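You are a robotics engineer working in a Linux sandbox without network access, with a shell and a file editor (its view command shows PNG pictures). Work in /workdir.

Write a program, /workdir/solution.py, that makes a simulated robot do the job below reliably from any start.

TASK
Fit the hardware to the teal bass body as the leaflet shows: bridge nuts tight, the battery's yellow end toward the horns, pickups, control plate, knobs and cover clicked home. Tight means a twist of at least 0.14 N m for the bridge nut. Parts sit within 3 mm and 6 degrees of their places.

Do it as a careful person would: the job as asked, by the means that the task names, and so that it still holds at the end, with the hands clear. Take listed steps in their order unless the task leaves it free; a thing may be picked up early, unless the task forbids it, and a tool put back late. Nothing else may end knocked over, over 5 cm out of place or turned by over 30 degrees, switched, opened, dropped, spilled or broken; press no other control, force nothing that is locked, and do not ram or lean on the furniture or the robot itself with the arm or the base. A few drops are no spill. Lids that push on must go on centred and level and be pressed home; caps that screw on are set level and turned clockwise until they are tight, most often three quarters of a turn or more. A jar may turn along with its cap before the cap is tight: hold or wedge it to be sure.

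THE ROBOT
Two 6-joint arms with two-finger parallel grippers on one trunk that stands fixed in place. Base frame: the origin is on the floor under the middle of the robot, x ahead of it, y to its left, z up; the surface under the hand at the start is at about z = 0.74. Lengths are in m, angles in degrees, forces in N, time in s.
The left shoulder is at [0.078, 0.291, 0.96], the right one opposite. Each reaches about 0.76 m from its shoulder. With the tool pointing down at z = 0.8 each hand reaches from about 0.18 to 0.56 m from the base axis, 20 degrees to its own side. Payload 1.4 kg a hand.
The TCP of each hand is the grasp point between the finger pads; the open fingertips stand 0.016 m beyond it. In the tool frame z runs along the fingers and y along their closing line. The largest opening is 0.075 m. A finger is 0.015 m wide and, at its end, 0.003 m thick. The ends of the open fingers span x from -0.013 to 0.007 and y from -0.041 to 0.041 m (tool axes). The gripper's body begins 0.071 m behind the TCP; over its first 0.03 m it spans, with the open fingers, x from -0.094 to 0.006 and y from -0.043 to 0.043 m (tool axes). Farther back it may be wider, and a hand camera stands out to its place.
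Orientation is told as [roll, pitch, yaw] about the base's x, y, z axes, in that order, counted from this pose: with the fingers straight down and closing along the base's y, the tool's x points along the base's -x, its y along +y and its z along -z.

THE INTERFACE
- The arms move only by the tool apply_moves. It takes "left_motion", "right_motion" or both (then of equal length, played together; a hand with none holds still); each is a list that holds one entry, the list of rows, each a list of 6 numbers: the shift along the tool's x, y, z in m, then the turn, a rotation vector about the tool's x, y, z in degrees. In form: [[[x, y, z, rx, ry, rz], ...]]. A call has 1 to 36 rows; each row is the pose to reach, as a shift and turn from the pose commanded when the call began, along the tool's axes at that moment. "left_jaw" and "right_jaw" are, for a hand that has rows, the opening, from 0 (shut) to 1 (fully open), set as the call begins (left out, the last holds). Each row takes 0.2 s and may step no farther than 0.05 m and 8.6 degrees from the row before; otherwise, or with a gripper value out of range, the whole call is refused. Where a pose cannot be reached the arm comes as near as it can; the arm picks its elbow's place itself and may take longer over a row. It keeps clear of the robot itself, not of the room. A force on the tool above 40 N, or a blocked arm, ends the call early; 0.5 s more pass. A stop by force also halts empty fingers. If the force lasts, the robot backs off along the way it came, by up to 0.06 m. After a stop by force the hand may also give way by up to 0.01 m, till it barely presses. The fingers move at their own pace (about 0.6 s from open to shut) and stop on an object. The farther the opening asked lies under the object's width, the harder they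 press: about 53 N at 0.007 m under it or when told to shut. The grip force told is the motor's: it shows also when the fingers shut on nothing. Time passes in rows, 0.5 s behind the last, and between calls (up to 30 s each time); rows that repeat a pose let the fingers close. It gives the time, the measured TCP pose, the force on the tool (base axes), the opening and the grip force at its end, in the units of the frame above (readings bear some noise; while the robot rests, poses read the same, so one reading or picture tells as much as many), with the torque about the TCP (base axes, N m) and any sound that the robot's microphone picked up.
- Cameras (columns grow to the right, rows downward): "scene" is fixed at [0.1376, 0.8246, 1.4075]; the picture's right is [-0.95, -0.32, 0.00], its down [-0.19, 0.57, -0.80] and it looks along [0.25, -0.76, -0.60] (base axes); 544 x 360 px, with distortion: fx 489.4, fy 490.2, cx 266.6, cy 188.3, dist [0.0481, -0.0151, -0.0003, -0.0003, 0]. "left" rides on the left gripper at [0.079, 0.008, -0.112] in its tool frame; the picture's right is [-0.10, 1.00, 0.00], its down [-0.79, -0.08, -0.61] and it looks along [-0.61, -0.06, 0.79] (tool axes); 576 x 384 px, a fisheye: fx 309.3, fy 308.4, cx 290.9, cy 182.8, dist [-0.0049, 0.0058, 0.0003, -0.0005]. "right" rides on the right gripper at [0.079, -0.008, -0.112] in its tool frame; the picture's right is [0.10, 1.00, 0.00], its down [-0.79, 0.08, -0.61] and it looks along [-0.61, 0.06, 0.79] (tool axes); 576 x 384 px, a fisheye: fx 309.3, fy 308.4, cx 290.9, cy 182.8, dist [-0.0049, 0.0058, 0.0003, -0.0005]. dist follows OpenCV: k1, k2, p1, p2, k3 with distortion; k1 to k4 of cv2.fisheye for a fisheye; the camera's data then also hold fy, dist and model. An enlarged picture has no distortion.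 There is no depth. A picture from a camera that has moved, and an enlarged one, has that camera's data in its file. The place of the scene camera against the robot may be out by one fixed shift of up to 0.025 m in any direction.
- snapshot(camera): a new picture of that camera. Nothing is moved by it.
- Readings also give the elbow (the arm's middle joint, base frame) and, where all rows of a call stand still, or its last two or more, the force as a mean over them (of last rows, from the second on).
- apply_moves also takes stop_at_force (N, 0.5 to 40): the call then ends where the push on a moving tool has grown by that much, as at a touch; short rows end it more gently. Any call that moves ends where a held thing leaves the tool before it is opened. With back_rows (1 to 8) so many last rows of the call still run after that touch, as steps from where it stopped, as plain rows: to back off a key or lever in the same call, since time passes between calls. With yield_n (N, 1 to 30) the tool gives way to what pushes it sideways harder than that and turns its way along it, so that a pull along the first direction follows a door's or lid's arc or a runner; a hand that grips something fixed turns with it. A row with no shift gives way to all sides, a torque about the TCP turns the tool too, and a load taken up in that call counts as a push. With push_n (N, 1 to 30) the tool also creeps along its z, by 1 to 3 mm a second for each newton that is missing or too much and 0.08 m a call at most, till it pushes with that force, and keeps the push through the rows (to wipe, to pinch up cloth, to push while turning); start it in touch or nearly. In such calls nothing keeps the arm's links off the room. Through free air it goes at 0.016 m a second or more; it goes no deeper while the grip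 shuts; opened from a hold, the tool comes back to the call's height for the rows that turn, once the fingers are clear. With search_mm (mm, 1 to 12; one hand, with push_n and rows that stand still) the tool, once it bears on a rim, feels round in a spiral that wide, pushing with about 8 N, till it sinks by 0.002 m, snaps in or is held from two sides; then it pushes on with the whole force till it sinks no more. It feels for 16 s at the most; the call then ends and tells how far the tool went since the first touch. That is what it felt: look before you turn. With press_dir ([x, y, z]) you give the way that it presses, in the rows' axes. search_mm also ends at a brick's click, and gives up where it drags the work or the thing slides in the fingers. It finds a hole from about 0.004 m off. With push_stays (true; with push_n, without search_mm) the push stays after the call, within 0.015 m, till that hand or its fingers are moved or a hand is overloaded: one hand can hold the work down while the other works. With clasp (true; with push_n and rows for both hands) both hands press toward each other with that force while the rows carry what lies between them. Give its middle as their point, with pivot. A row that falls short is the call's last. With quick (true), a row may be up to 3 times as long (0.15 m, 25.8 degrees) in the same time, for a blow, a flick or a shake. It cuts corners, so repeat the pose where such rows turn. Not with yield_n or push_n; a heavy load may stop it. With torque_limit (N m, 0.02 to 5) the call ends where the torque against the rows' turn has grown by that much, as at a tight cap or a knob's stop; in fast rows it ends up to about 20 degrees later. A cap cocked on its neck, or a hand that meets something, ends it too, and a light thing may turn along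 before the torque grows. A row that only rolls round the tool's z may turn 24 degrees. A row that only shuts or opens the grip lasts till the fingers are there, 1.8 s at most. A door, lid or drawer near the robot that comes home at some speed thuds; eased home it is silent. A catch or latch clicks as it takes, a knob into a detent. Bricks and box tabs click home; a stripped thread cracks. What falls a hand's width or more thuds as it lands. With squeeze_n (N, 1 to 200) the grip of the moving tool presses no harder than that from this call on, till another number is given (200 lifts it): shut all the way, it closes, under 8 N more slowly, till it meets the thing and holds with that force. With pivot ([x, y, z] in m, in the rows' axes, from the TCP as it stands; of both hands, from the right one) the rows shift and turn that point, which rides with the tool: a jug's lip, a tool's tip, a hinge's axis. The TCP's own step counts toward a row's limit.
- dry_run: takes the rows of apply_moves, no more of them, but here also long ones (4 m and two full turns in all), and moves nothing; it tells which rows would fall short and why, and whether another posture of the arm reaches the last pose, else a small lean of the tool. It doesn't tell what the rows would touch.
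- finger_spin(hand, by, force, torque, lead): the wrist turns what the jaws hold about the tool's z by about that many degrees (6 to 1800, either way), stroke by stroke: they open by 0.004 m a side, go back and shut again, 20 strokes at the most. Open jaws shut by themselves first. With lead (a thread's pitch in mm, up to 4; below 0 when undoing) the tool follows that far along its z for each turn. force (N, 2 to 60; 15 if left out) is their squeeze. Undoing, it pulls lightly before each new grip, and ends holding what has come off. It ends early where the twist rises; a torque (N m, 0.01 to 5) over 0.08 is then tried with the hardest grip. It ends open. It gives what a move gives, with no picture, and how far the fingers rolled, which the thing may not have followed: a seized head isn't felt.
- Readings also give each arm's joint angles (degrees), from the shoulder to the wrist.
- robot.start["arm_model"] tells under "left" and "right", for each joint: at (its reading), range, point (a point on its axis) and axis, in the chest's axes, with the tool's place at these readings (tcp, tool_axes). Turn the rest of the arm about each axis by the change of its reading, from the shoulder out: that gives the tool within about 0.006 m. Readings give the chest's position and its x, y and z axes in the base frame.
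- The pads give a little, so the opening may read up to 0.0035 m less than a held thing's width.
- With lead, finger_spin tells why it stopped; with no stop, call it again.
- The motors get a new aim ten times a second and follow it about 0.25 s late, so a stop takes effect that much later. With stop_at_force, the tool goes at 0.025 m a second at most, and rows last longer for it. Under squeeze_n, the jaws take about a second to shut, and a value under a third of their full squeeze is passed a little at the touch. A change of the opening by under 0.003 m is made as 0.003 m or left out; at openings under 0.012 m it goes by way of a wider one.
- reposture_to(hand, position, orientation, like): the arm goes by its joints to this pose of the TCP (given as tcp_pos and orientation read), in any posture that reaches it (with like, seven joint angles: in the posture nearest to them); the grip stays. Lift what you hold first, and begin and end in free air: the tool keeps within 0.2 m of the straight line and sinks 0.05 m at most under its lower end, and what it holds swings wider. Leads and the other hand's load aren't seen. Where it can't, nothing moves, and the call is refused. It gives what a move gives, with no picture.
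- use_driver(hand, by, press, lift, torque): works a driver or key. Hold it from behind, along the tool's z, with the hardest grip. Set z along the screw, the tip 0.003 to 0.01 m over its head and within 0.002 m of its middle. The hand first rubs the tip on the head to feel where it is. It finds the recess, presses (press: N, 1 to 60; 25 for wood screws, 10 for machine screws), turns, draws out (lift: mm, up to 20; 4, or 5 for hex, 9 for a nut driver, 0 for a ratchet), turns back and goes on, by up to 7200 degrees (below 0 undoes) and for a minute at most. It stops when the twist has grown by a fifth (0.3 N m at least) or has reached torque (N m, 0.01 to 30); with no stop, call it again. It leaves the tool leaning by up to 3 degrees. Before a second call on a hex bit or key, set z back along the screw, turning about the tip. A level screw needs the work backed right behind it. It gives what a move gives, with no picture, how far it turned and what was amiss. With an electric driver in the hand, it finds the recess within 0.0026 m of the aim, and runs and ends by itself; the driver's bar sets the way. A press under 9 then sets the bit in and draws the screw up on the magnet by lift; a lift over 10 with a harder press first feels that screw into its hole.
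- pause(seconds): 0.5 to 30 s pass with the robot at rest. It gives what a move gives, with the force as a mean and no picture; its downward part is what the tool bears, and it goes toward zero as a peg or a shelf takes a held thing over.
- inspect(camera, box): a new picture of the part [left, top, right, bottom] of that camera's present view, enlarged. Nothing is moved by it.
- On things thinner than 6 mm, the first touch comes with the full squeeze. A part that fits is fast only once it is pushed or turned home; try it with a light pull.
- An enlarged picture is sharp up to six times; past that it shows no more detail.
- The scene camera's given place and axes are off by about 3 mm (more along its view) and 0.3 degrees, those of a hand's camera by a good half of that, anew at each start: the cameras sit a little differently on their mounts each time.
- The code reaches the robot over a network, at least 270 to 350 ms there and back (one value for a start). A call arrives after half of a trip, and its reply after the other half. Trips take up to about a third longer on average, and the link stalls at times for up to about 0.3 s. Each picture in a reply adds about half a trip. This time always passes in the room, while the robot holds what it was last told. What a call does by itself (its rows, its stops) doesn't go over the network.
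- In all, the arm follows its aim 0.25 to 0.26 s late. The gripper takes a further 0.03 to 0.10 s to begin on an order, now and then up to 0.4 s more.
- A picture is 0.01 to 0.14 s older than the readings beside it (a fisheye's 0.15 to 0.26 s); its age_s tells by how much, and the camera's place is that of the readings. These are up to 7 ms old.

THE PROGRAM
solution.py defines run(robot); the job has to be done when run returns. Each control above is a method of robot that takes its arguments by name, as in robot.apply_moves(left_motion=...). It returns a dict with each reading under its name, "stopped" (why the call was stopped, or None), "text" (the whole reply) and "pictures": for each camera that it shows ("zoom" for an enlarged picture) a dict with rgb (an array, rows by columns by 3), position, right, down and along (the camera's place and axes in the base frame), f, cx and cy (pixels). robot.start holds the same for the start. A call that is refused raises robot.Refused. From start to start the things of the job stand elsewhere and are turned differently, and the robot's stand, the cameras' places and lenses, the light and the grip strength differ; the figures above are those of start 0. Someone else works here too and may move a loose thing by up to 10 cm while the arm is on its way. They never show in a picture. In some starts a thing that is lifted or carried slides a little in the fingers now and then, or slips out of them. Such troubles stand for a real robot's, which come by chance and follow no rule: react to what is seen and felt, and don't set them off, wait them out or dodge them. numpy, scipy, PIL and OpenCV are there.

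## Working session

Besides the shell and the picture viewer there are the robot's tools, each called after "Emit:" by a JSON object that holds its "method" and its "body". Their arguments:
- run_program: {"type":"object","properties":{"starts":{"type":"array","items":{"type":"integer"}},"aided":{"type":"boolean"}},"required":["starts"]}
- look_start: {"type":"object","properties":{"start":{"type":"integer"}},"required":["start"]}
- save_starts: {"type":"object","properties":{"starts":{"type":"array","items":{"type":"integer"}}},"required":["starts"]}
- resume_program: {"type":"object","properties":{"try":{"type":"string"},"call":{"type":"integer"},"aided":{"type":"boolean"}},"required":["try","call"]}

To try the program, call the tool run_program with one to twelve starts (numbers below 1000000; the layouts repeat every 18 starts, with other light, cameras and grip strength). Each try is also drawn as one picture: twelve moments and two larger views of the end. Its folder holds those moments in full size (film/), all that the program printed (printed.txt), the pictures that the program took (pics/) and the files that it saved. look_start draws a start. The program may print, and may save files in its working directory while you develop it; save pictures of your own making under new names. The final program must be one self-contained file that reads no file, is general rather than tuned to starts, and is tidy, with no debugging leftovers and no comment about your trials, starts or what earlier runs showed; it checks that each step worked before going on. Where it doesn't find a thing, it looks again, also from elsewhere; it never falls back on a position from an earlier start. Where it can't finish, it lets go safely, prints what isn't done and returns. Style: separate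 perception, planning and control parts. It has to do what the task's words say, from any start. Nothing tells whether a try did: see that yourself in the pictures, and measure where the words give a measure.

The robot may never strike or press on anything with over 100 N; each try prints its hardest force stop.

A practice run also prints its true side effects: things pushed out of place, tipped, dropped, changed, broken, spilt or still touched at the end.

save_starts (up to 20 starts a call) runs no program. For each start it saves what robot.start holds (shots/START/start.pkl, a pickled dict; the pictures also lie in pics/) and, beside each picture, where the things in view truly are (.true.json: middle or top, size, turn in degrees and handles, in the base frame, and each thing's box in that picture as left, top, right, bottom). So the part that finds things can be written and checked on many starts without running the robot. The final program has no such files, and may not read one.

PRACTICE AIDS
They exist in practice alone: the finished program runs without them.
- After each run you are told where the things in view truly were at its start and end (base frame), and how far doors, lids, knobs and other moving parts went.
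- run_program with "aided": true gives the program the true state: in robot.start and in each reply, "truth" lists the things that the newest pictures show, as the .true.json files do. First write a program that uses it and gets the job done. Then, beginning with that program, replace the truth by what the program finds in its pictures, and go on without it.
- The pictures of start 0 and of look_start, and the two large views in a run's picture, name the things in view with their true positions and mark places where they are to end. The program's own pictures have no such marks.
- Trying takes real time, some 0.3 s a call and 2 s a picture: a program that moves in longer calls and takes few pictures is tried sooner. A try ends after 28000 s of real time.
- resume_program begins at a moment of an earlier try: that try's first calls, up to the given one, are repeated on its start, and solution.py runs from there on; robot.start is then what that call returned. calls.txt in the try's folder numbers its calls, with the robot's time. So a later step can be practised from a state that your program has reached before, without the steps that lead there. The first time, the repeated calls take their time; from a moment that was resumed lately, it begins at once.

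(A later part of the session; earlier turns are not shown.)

```bash
cd /workdir && wc -l src/*.py && ls dev runs | head -150
```

```text
    27 src/00_head.py
    97 src/10_geometry.py
    92 src/20_arm.py
   189 src/30_shapes.py
    78 src/40_models.py
   164 src/44_parts.py
   216 src/50_views.py
   190 src/54_body.py
   262 src/56_recognise.py
   191 src/57_spot.py
   202 src/60_terrain.py
   311 src/64_grasps.py
   207 src/70_control.py
   296 src/76_bench.py
   433 src/80_handling.py
    64 src/90_job.py
  3019 total
dev:
__pycache__
ba1.py
ba2.py
ba3.py
ba4.py
build.py
ca.py
ca2.py
cam.py
cu.py
cv1.py
d_base.py
d_log.py
d_run.py
d_survey.py
d_x1.py
d_x2.py
d_x3.py
d_x4.py
d_x5.py
d_x6.py
d_xlib.py
ed.py
edge.py
fg.py
fg2.py
g1.py
kin.py
lib.py
mo.py
mo2.py
mont.py
names.py
nf.py
off.py
pf.py
pl1.py
pl2.py
pm.py
rec1.py
rec2.py
sh.sh
sp1.py
sp2.py
sp3.py
st.py
states
t1.py
t2.py
t3.py
t4.py
t5.py
t6.py
t7.py
t8.py
t9.py
util.py

runs:
002_start13
003_start13
004_start4
005_start0
006_start0
007_start0
007_start7
008_start7
008_start9
009_start0
009_start6
010_start14
011_start14
012_start14
013_start14
014_start14
015_start14
016_start14
017_start14
018_start14
019_start14
020_start14
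021_start14
022_start14
023_start14
024_start14
025_start14
026_start14
027_start14
028_start14
029_start2
029_start7
030_start18
030_start21
030_start23
030_start26
030_start27
030_start29
030_start31
030_start34
031_start18
032_start31
033_start31
034_start31
035_start36
035_start37
035_start38
035_start39
035_start40
035_start41
036_start4
037_start4
```

```bash
cd /workdir && cat src/00_head.py src/10_geometry.py src/20_arm.py src/44_parts.py
```

```text
"""Fit the hardware to the teal bass body, in the order of the leaflet.

The file has these parts: geometry, models (arm, hand, body, hardware), perception, planning,
control and the job itself. Lengths are in m and angles in degrees unless a name says otherwise;
the drawings of the models are in mm.
"""
from contextlib import suppress
from copy import copy
from dataclasses import dataclass, field, replace
from functools import cache, cached_property
from itertools import product

import cv2
import numpy as np
from scipy.interpolate import CubicSpline
from scipy.optimize import least_squares
from scipy.spatial import ConvexHull, cKDTree
from scipy.spatial.transform import Rotation

MM = 0.001
HANDS = ("left", "right")


class Trouble(Exception):
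    """A step did not work out; the message says what was seen or felt."""


# ======================================================================================
# Geometry
# ======================================================================================

X, Y, Z = np.eye(3)


def unit(v):
    v = np.asarray(v, float)
    return v / np.maximum(np.linalg.norm(v, axis=-1, keepdims=True), 1e-12)


def shift(x, y=None, z=None):
    """A translation, or a stack of them, as 4 x 4 matrices."""
    p = np.asarray(x, float) if y is None else np.stack(np.broadcast_arrays(x, y, z), -1)
    out = np.tile(np.eye(4), p.shape[:-1] + (1, 1))
    out[..., :3, 3] = p
    return out


def turn(axis, degrees=1.0):
    """A rotation by the vector axis * degrees, or a stack of them, as 4 x 4 matrices."""
    v = np.asarray(axis, float) * np.radians(np.asarray(degrees, float))[..., None]
    out = np.tile(np.eye(4), v.shape[:-1] + (1, 1))
    if v.size:
        matrices = Rotation.from_rotvec(v.reshape(-1, 3)).as_matrix()
        out[..., :3, :3] = matrices.reshape(v.shape[:-1] + (3, 3))
    return out


def frame(x, y, z, origin=(0, 0, 0)):
    out = shift(origin)
    out[:3, :3] = np.array([x, y, z], float).T
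    return out


def inverse(pose):
    out = np.zeros_like(pose)
    out[..., :3, :3] = np.swapaxes(pose[..., :3, :3], -1, -2)
    out[..., :3, 3] = -(out[..., :3, :3] @ pose[..., :3, 3:])[..., 0]
    out[..., 3, 3] = 1
    return out


def apply(pose, points):
    """Carry points by one pose, or a list of points by each of a stack of poses."""
    points = np.asarray(points, float)
    if pose.ndim == 2:
        return points @ pose[:3, :3].T + pose[:3, 3]
    return points @ np.swapaxes(pose[..., :3, :3], -1, -2) + pose[..., None, :3, 3]


def spin(pose):
    """The rotation of a pose alone."""
    out = pose.copy()
    out[..., :3, 3] = 0
    return out


def twist(pose):
    """A pose as six numbers: its shift and its rotation vector in degrees."""
    return np.r_[pose[:3, 3], Rotation.from_matrix(pose[:3, :3]).as_rotvec(degrees=True)]


def untwist(numbers):
    return shift(numbers[:3]) @ turn(numbers[3:])


def angle(a, b):
    return np.degrees(np.arccos(np.clip((unit(a) * unit(b)).sum(-1), -1, 1)))


def swing(a, b):
    """The shortest rotation that takes direction a to direction b."""
    axis = np.cross(a, b)
    if np.linalg.norm(axis) < 1e-9:
        axis = np.cross(a, X if abs(unit(a)[0]) < 0.9 else Y)
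    return turn(unit(axis), angle(a, b))


def heading(v):
    return np.degrees(np.arctan2(v[..., 1], v[..., 0]))


def level(pose, height):
    """The level pose at that height which is nearest to this one."""
    return shift(*pose[:2, 3], height) @ turn(Z, heading(pose[:3, 0]))


def gap(a, b):
    """Distance and angle between two poses."""
    return (np.linalg.norm(a[:3, 3] - b[:3, 3]), np.linalg.norm(twist(inverse(a) @ b)[3:]))


DOWN = np.diag([-1.0, 1.0, -1.0, 1.0])


# ======================================================================================
# Models: the arm
# ======================================================================================

class Kinematics:
    """One arm. It truly stands off its readings: in its foot, its joints and its hand."""

    LOW = np.array([-148.0, -88, 2, -88, 2, -118])
    HIGH = np.array([173.0, 118, 175, 88, 178, 118])
    HUB, UPPER, FORE, KINK, WRIST, PALM, CRANK = 0.02, 0.264, 0.245, 0.06, 0.074, 0.1663, 0.044
    STIFFNESS = np.radians([80, 80, 80, 10, 10, 10])
    # How large its errors may be (mm, degrees): the joints' offsets and sag, foot and hand.
    SPREAD = np.r_[[1.5] * 3, [3.0] * 3, [0.7] * 3, 10, 10, 4, 0.5, 0.5, [1.0] * 3, [0.25] * 3]

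    def __init__(self, start, hand):
        self.side = 1 if hand == "left" else -1
        points = np.array(start["arm_model"][hand]["point"])
        self.base = np.array([points[0, 0], points[0, 1], points[1, 2]]) + start["chest position"]
        self.set_errors(np.zeros(len(self.SPREAD)))
        self.ideal = copy(self)

    def set_errors(self, errors):
        self.errors = errors
        self.offset, self.sag, foot, lean, slip, skew = np.split(errors, [6, 9, 12, 14, 17])
        self.foot = shift(self.base + foot * MM) @ turn(np.r_[lean, 0])
        self.hand = shift(slip * MM) @ turn(skew)

    def links(self, q):
        """Frames of the elbow, the two wrist joints and the tool at these true angles."""
        q, s = np.moveaxis(np.asarray(q, float), -1, 0), self.side
        elbow = (self.foot @ turn(Z, -s * q[0]) @ shift(self.HUB, 0, 0) @ turn(Y, q[1])
                 @ shift(0, 0, self.UPPER) @ turn(Y, q[2]))
        wrist = elbow @ shift(-self.KINK, 0, self.FORE) @ turn(Y, q[3])
        palm = wrist @ shift(0, 0, self.WRIST) @ turn(X, -s * (q[4] - 90))
        tool = palm @ turn(Z, -s * q[5]) @ shift(self.CRANK, 0, self.PALM) @ self.hand
        return elbow, wrist, palm, tool

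    def forward(self, q):
        return self.links(q)[-1]

    def solve(self, tool):
        """True angles for these tool poses; not a number where they are out of reach."""
        tool = inverse(self.foot) @ tool @ inverse(self.hand)
        x, z = tool[..., :3, 0], tool[..., :3, 2]
        pivot = tool[..., :3, 3] - self.CRANK * x - self.PALM * z
        azimuth = np.arctan2(pivot[..., 1], pivot[..., 0])
        out = np.stack([np.cos(azimuth), np.sin(azimuth), 0 * azimuth], -1)
        across = np.cross(Z, out)
        pitch = np.arctan2((z * out).sum(-1), z[..., 2]) % (2 * np.pi)
        a = (pivot * out).sum(-1) - self.HUB - self.WRIST * np.sin(pitch)
        b = pivot[..., 2] - self.WRIST * np.cos(pitch)
        fore = np.hypot(self.FORE, self.KINK)
        cosine = (a * a + b * b - self.UPPER ** 2 - fore ** 2) / (2 * self.UPPER * fore)
        bend = np.arccos(np.where(np.abs(cosine) < 1, cosine, np.nan))
        shoulder = np.arctan2(a, b) - np.arctan2(fore * np.sin(bend),
                                                 self.UPPER + fore * np.cos(bend))
        elbow = bend + np.arctan2(self.KINK, self.FORE)
        yaw = np.arcsin(np.clip((z * across).sum(-1), -1, 1))
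        zero = out * np.cos(pitch)[..., None] - Z * np.sin(pitch)[..., None]
        roll = np.arctan2((x * np.cross(z, zero)).sum(-1), (x * zero).sum(-1))
        s = self.side
        return np.degrees(np.stack([-s * azimuth, shoulder, elbow, pitch - shoulder - elbow,
                                    np.pi / 2 + s * yaw, -s * roll], -1))

    def pressing(self, tools, points, force):
        """The angles to aim at, so that the soft joints press each tool down at its point."""
        q, local = self.solve(tools), apply(inverse(tools), points[:, None])
        moved = self.forward(q[:, None] + 0.01 * np.eye(6))[..., 2, :]
        sunk = points[:, 2:] - (moved[..., :3] * local).sum(-1) - moved[..., 3]
        return q + force * sunk / np.radians(0.01) / self.STIFFNESS

    def error(self, q):
        """True angles less their readings."""
        q = np.radians(np.asarray(q, float))
        wrist = 0.12 * np.sin(q[..., 1:4].sum(-1))
        elbow = wrist + 0.48 * np.sin(q[..., 1] + q[..., 2] - np.arctan2(self.KINK, self.FORE))
        shoulder = elbow + 0.85 * np.sin(q[..., 1])
        out = np.zeros(q.shape) + self.offset
        out[..., 1:4] += self.sag * np.stack([shoulder, elbow, wrist], -1)
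        return out

    def reading(self, q):
        """What the joints read at these true angles."""
        return q - self.error(q - self.error(q))

    def slack(self, q):
        """Degrees left to the nearest joint limit or to a stretched elbow."""
        read = q - self.error(q)
        room = np.minimum(read - self.LOW, self.HIGH - read).min(-1)
        return np.nan_to_num(np.minimum(room, 0.5 * (read[..., 2] - 24)), nan=-90)


@dataclass(eq=False)
class Kind:
    """One sort of hardware. Its frame stands at the middle of its underside when it is fitted.

    seats: its places in the body's frame (x, y, z in mm).
    entry: how far above its seat it begins to enter (mm).
    let_go: how far above its seat it is far enough in to be let go (mm).
    grips: the ways to hold it, each a closing line, a width and points between the pads (mm).
    faces: its directions that can point up when it lies at rest.
    twins: the turns that leave it looking the same.
    aliases: the turns about its middle that only the marks on its top tell apart.
    clicks: whether it has to be pressed until it clicks.
    host: the part on which it sits, if that is not the body.
    """
    name: str
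    shape: Shape
    seats: list
    entry: float
    let_go: float
    grips: list
    faces: list
    twins: np.ndarray
    round: bool = False
    aliases: np.ndarray = field(default_factory=lambda: turns(1))
    clicks: bool = False
    host: "Kind" = None

    @cached_property
    def size(self):
        return np.linalg.norm(np.ptp(self.shape.hull, axis=0))

    @cached_property
    def middle(self):
        return (self.shape.hull.min(0) + self.shape.hull.max(0)) / 2

    def turn_between(self, poses, pose):
        """By how many degrees poses differ from another one, as far as that can be told."""
        if self.round:
            return angle(poses[..., :3, 2], pose[:3, 2])
        trace = np.einsum("...ij,tij->...t", poses[..., :3, :3], (pose @ self.twins)[:, :3, :3])
        return np.degrees(np.arccos(np.clip((trace.max(-1) - 1) / 2, -1, 1)))

    def seat(self, number, height=0.0):
        return shift(np.array(self.seats[number], float) * MM + height * Z)


def turns(count):
    return turn(Z, np.arange(count) * 360 / count)


def spots(diameter, xs, ys, height, material, weight):
    return [Mark(layers(circle(diameter, x, y, 12), height), material, weight)
            for x in xs for y in ys]


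def underside(diameter, material):
    return Mark(layers(circle(diameter, sides=12)[::-1], 0), material, normal=(0, 0, -1))


def pickup(name, length, material, poles, x):
    core = layers(rounded(length - 2.6, 87.5, 2.3), 1.3, 30.8)
    shape = Shape([Solid(core, material, 1.3)],
                  spots(6, poles, STRINGS, 32.4, "spot" if material == "black" else "any", 0.7),
                  creases=0.3 if material == "black" else 0.2)
    grips = [(X, length, [(0, y, z) for y, z in ((0, 16), (0, 25), (22, 16), (22, 24))]),
             (Z, 32, [(0, y, 16) for y in (0, 22)])]
    return Kind(name, shape, [(x, 0, -20)], 20, 6, grips, [Z, -Z, X, Y], turns(2),
                aliases=turn(Y, [0, 180]), clicks=True)


STRINGS = (-28.5, -9.5, 9.5, 28.5)
SHAFTS = (-40, 0, 40)

WIDE_PICKUP = pickup("wide pickup", 36, "black", (-8, 8), -55.5)
SLIM_PICKUP = pickup("slim pickup", 20, "cream", (0,), 24.5)
BRIDGE = Kind(
    "bridge",
    Shape([Solid(layers(rounded(26, 130, 3.2), 0, 11), "chrome"),
           Solid(layers(rounded(35, 80, 3.2, -17.5), 0, 11), "chrome")],
          spots(7, (0,), (-54, 54), 11, "black", 2) + spots(5.8, (-26,), STRINGS, 11, "black", 2)
          + [Mark(layers(rounded(17, 15.5, 0, 0, y), 11), weight=0.5) for y in STRINGS]),
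    [(-135.5, 0, 0)], STUD_HEIGHT, 3, [(X, 48, [(-11, 0, 6.5), (-11, 0, 8)])], [Z], turns(1))
NUT = Kind(
    "bridge nut",
    Shape([Solid(layers(circle(23.7), 4.2, 13.8), "black"),
           Solid(layers(circle(13.8), 0, 4.2), "black")],
          spots(6.6, (0,), (0,), 14, "any", 1.5) + [underside(d, "any") for d in (8.3, 13.4)],
          step=1, creases=1),
    [(x, y, 11) for x, y in STUDS], STUD_HEIGHT - 11, 0,
    [(Y, 23.7, [(0, 0, 9), (0, 0, 6)]), (Z, 13.8, [(0, 0, 6.9)])], [Z, -Z, X], turns(24),
    round=True, host=BRIDGE)
SADDLE = Kind(
    "saddle",
    Shape([Solid(brick(15.8, 14.35, 0, 20, 0.8), "brass", 0.8)],
          [Mark(layers(rounded(14.2, 2.3), 20))], step=1, creases=0.15),
    [(-135.5, y, 4) for y in STRINGS], 7, 3,
    [(X, 15.8, [(0, 0, 10), (0, 0, 14)]), (Y, 14.35, [(0, 0, 10)]), (Z, 20, [(0, 0, 10)])],
    [Z, -Z, X, Y], turns(2), aliases=turn(Y, [0, 0, 180, 180]) @ turn(Z, [0, 90, 0, 90]),
    host=BRIDGE)
SADDLE_CORE = Shape([Solid(brick(6, 14.35, 0, 20))], step=20)
PLATE = Kind(
    "control plate",
    Shape([Solid(layers(rounded(122, 29.8, 7.7), 19.6, 22.2), "chrome"),
           Solid(layers(rounded(108, 22, 4.5), 0, 19.6), "steel")]
          + [Solid(layers(circle(10.5, x, 0, 12), 22.2, 24.3), "chrome") for x in SHAFTS]
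          + [Solid(layers(circle(5.8, x, 0, 12), 24.3, 36.1), "brass") for x in SHAFTS]),
    [(-85.5, -100, -19.6)], 19.6, 8,
    [(Y, 29.8, [(0, 0, 21)]), (X, 45.8, [(20, 0, 30)]), (Z, 22.2, [(20, 0, 11.1)])],
    [Z, unit([0, 19.6, 3.9])], turns(2), clicks=True)
KNOB = Kind(
    "knob",
    Shape([Solid(layers(circle(19.1), 0, 12.3), "black"),
           Solid(np.vstack([layers(circle(19.05), 12.3, 15.4), layers(circle(15.8), 17.1),
                            layers(circle(11), 18.5), layers(circle(4), 19)]), "chrome")],
          [underside(7.4, "any")], step=1),
    [(-85.5 + x, -100, 5) for x in SHAFTS], 11.5, 6,
    [(Y, 19, [(0, 0, 8)]), (Z, 19, [(0, 0, 9.5)])], [Z, -Z, X], turns(24), round=True,
    clicks=True, host=PLATE)
BATTERY = Kind(
    "battery",
    Shape([Solid(brick(33.5, 17, 0, 26, 0.7, -7.25), "blue", 0.7),
           Solid(brick(11.8, 17, 0, 26, 0.7, 15.4), "yellow", 0.7)]
          + [Solid([(x, y, z + dz) for y, dz in circle(7, sides=12) for x in (21.3, 24)], "chrome")
             for z in (6.75, 19.25)], step=1.5),
    [(*BOX, -20)], 28, 18,
    [(Y, 17, [(-1, 0, z) for z in (5, 13, 21)]), (X, 48, [(0, 0, 19.25), (0, 0, 6.75)]), (Z, 26, [(-1, 0, 13)])],
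    [Z, Y, X], np.array([np.eye(4), shift(0, 0, 0.026) @ turn(X, 180)]))
COVER = Kind(
    "battery cover",
    Shape([Solid(brick(63, 31.5, 0, 8), "black"), Solid(brick(63.2, 31.7, 8, 12.1, 1.1), "black", 1.1)],
          [Mark(layers(rounded(57.3, 25.9)[::-1], 0), normal=(0, 0, -1))], step=1.5),
    [(*BOX, 0)], 8, 4,
    [(line, width, [(0, 0, z) for z in (3, 6, 9)]) for line, width in ((Y, 31.5), (X, 63))],
    [Z, -Z, Y], turns(2), clicks=True)

LEAFLET_ORDER = (WIDE_PICKUP, SLIM_PICKUP, BRIDGE, NUT, SADDLE, PLATE, KNOB, BATTERY, COVER)


@dataclass(eq=False)
class Part:
    """One piece of hardware, its pose in the base frame and how well pictures bore that out.

    Once it is put in, it has a seat's number; it is fast when it has clicked or is tight.
    """
    kind: Kind
    pose: np.ndarray
    support: float = 1.0
    studied: bool = False
    number: int = None
    fast: bool = False

    @property
    def centre(self):
        return apply(self.pose, self.kind.middle)

    @property
    def hull(self):
        return apply(self.pose, self.kind.shape.hull)

    def covers(self, points, margin):
        """Whether any of these points lies in the part or within so far of it."""
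        return (self.kind.shape.depth(apply(inverse(self.pose), points)) > -margin).any()
```

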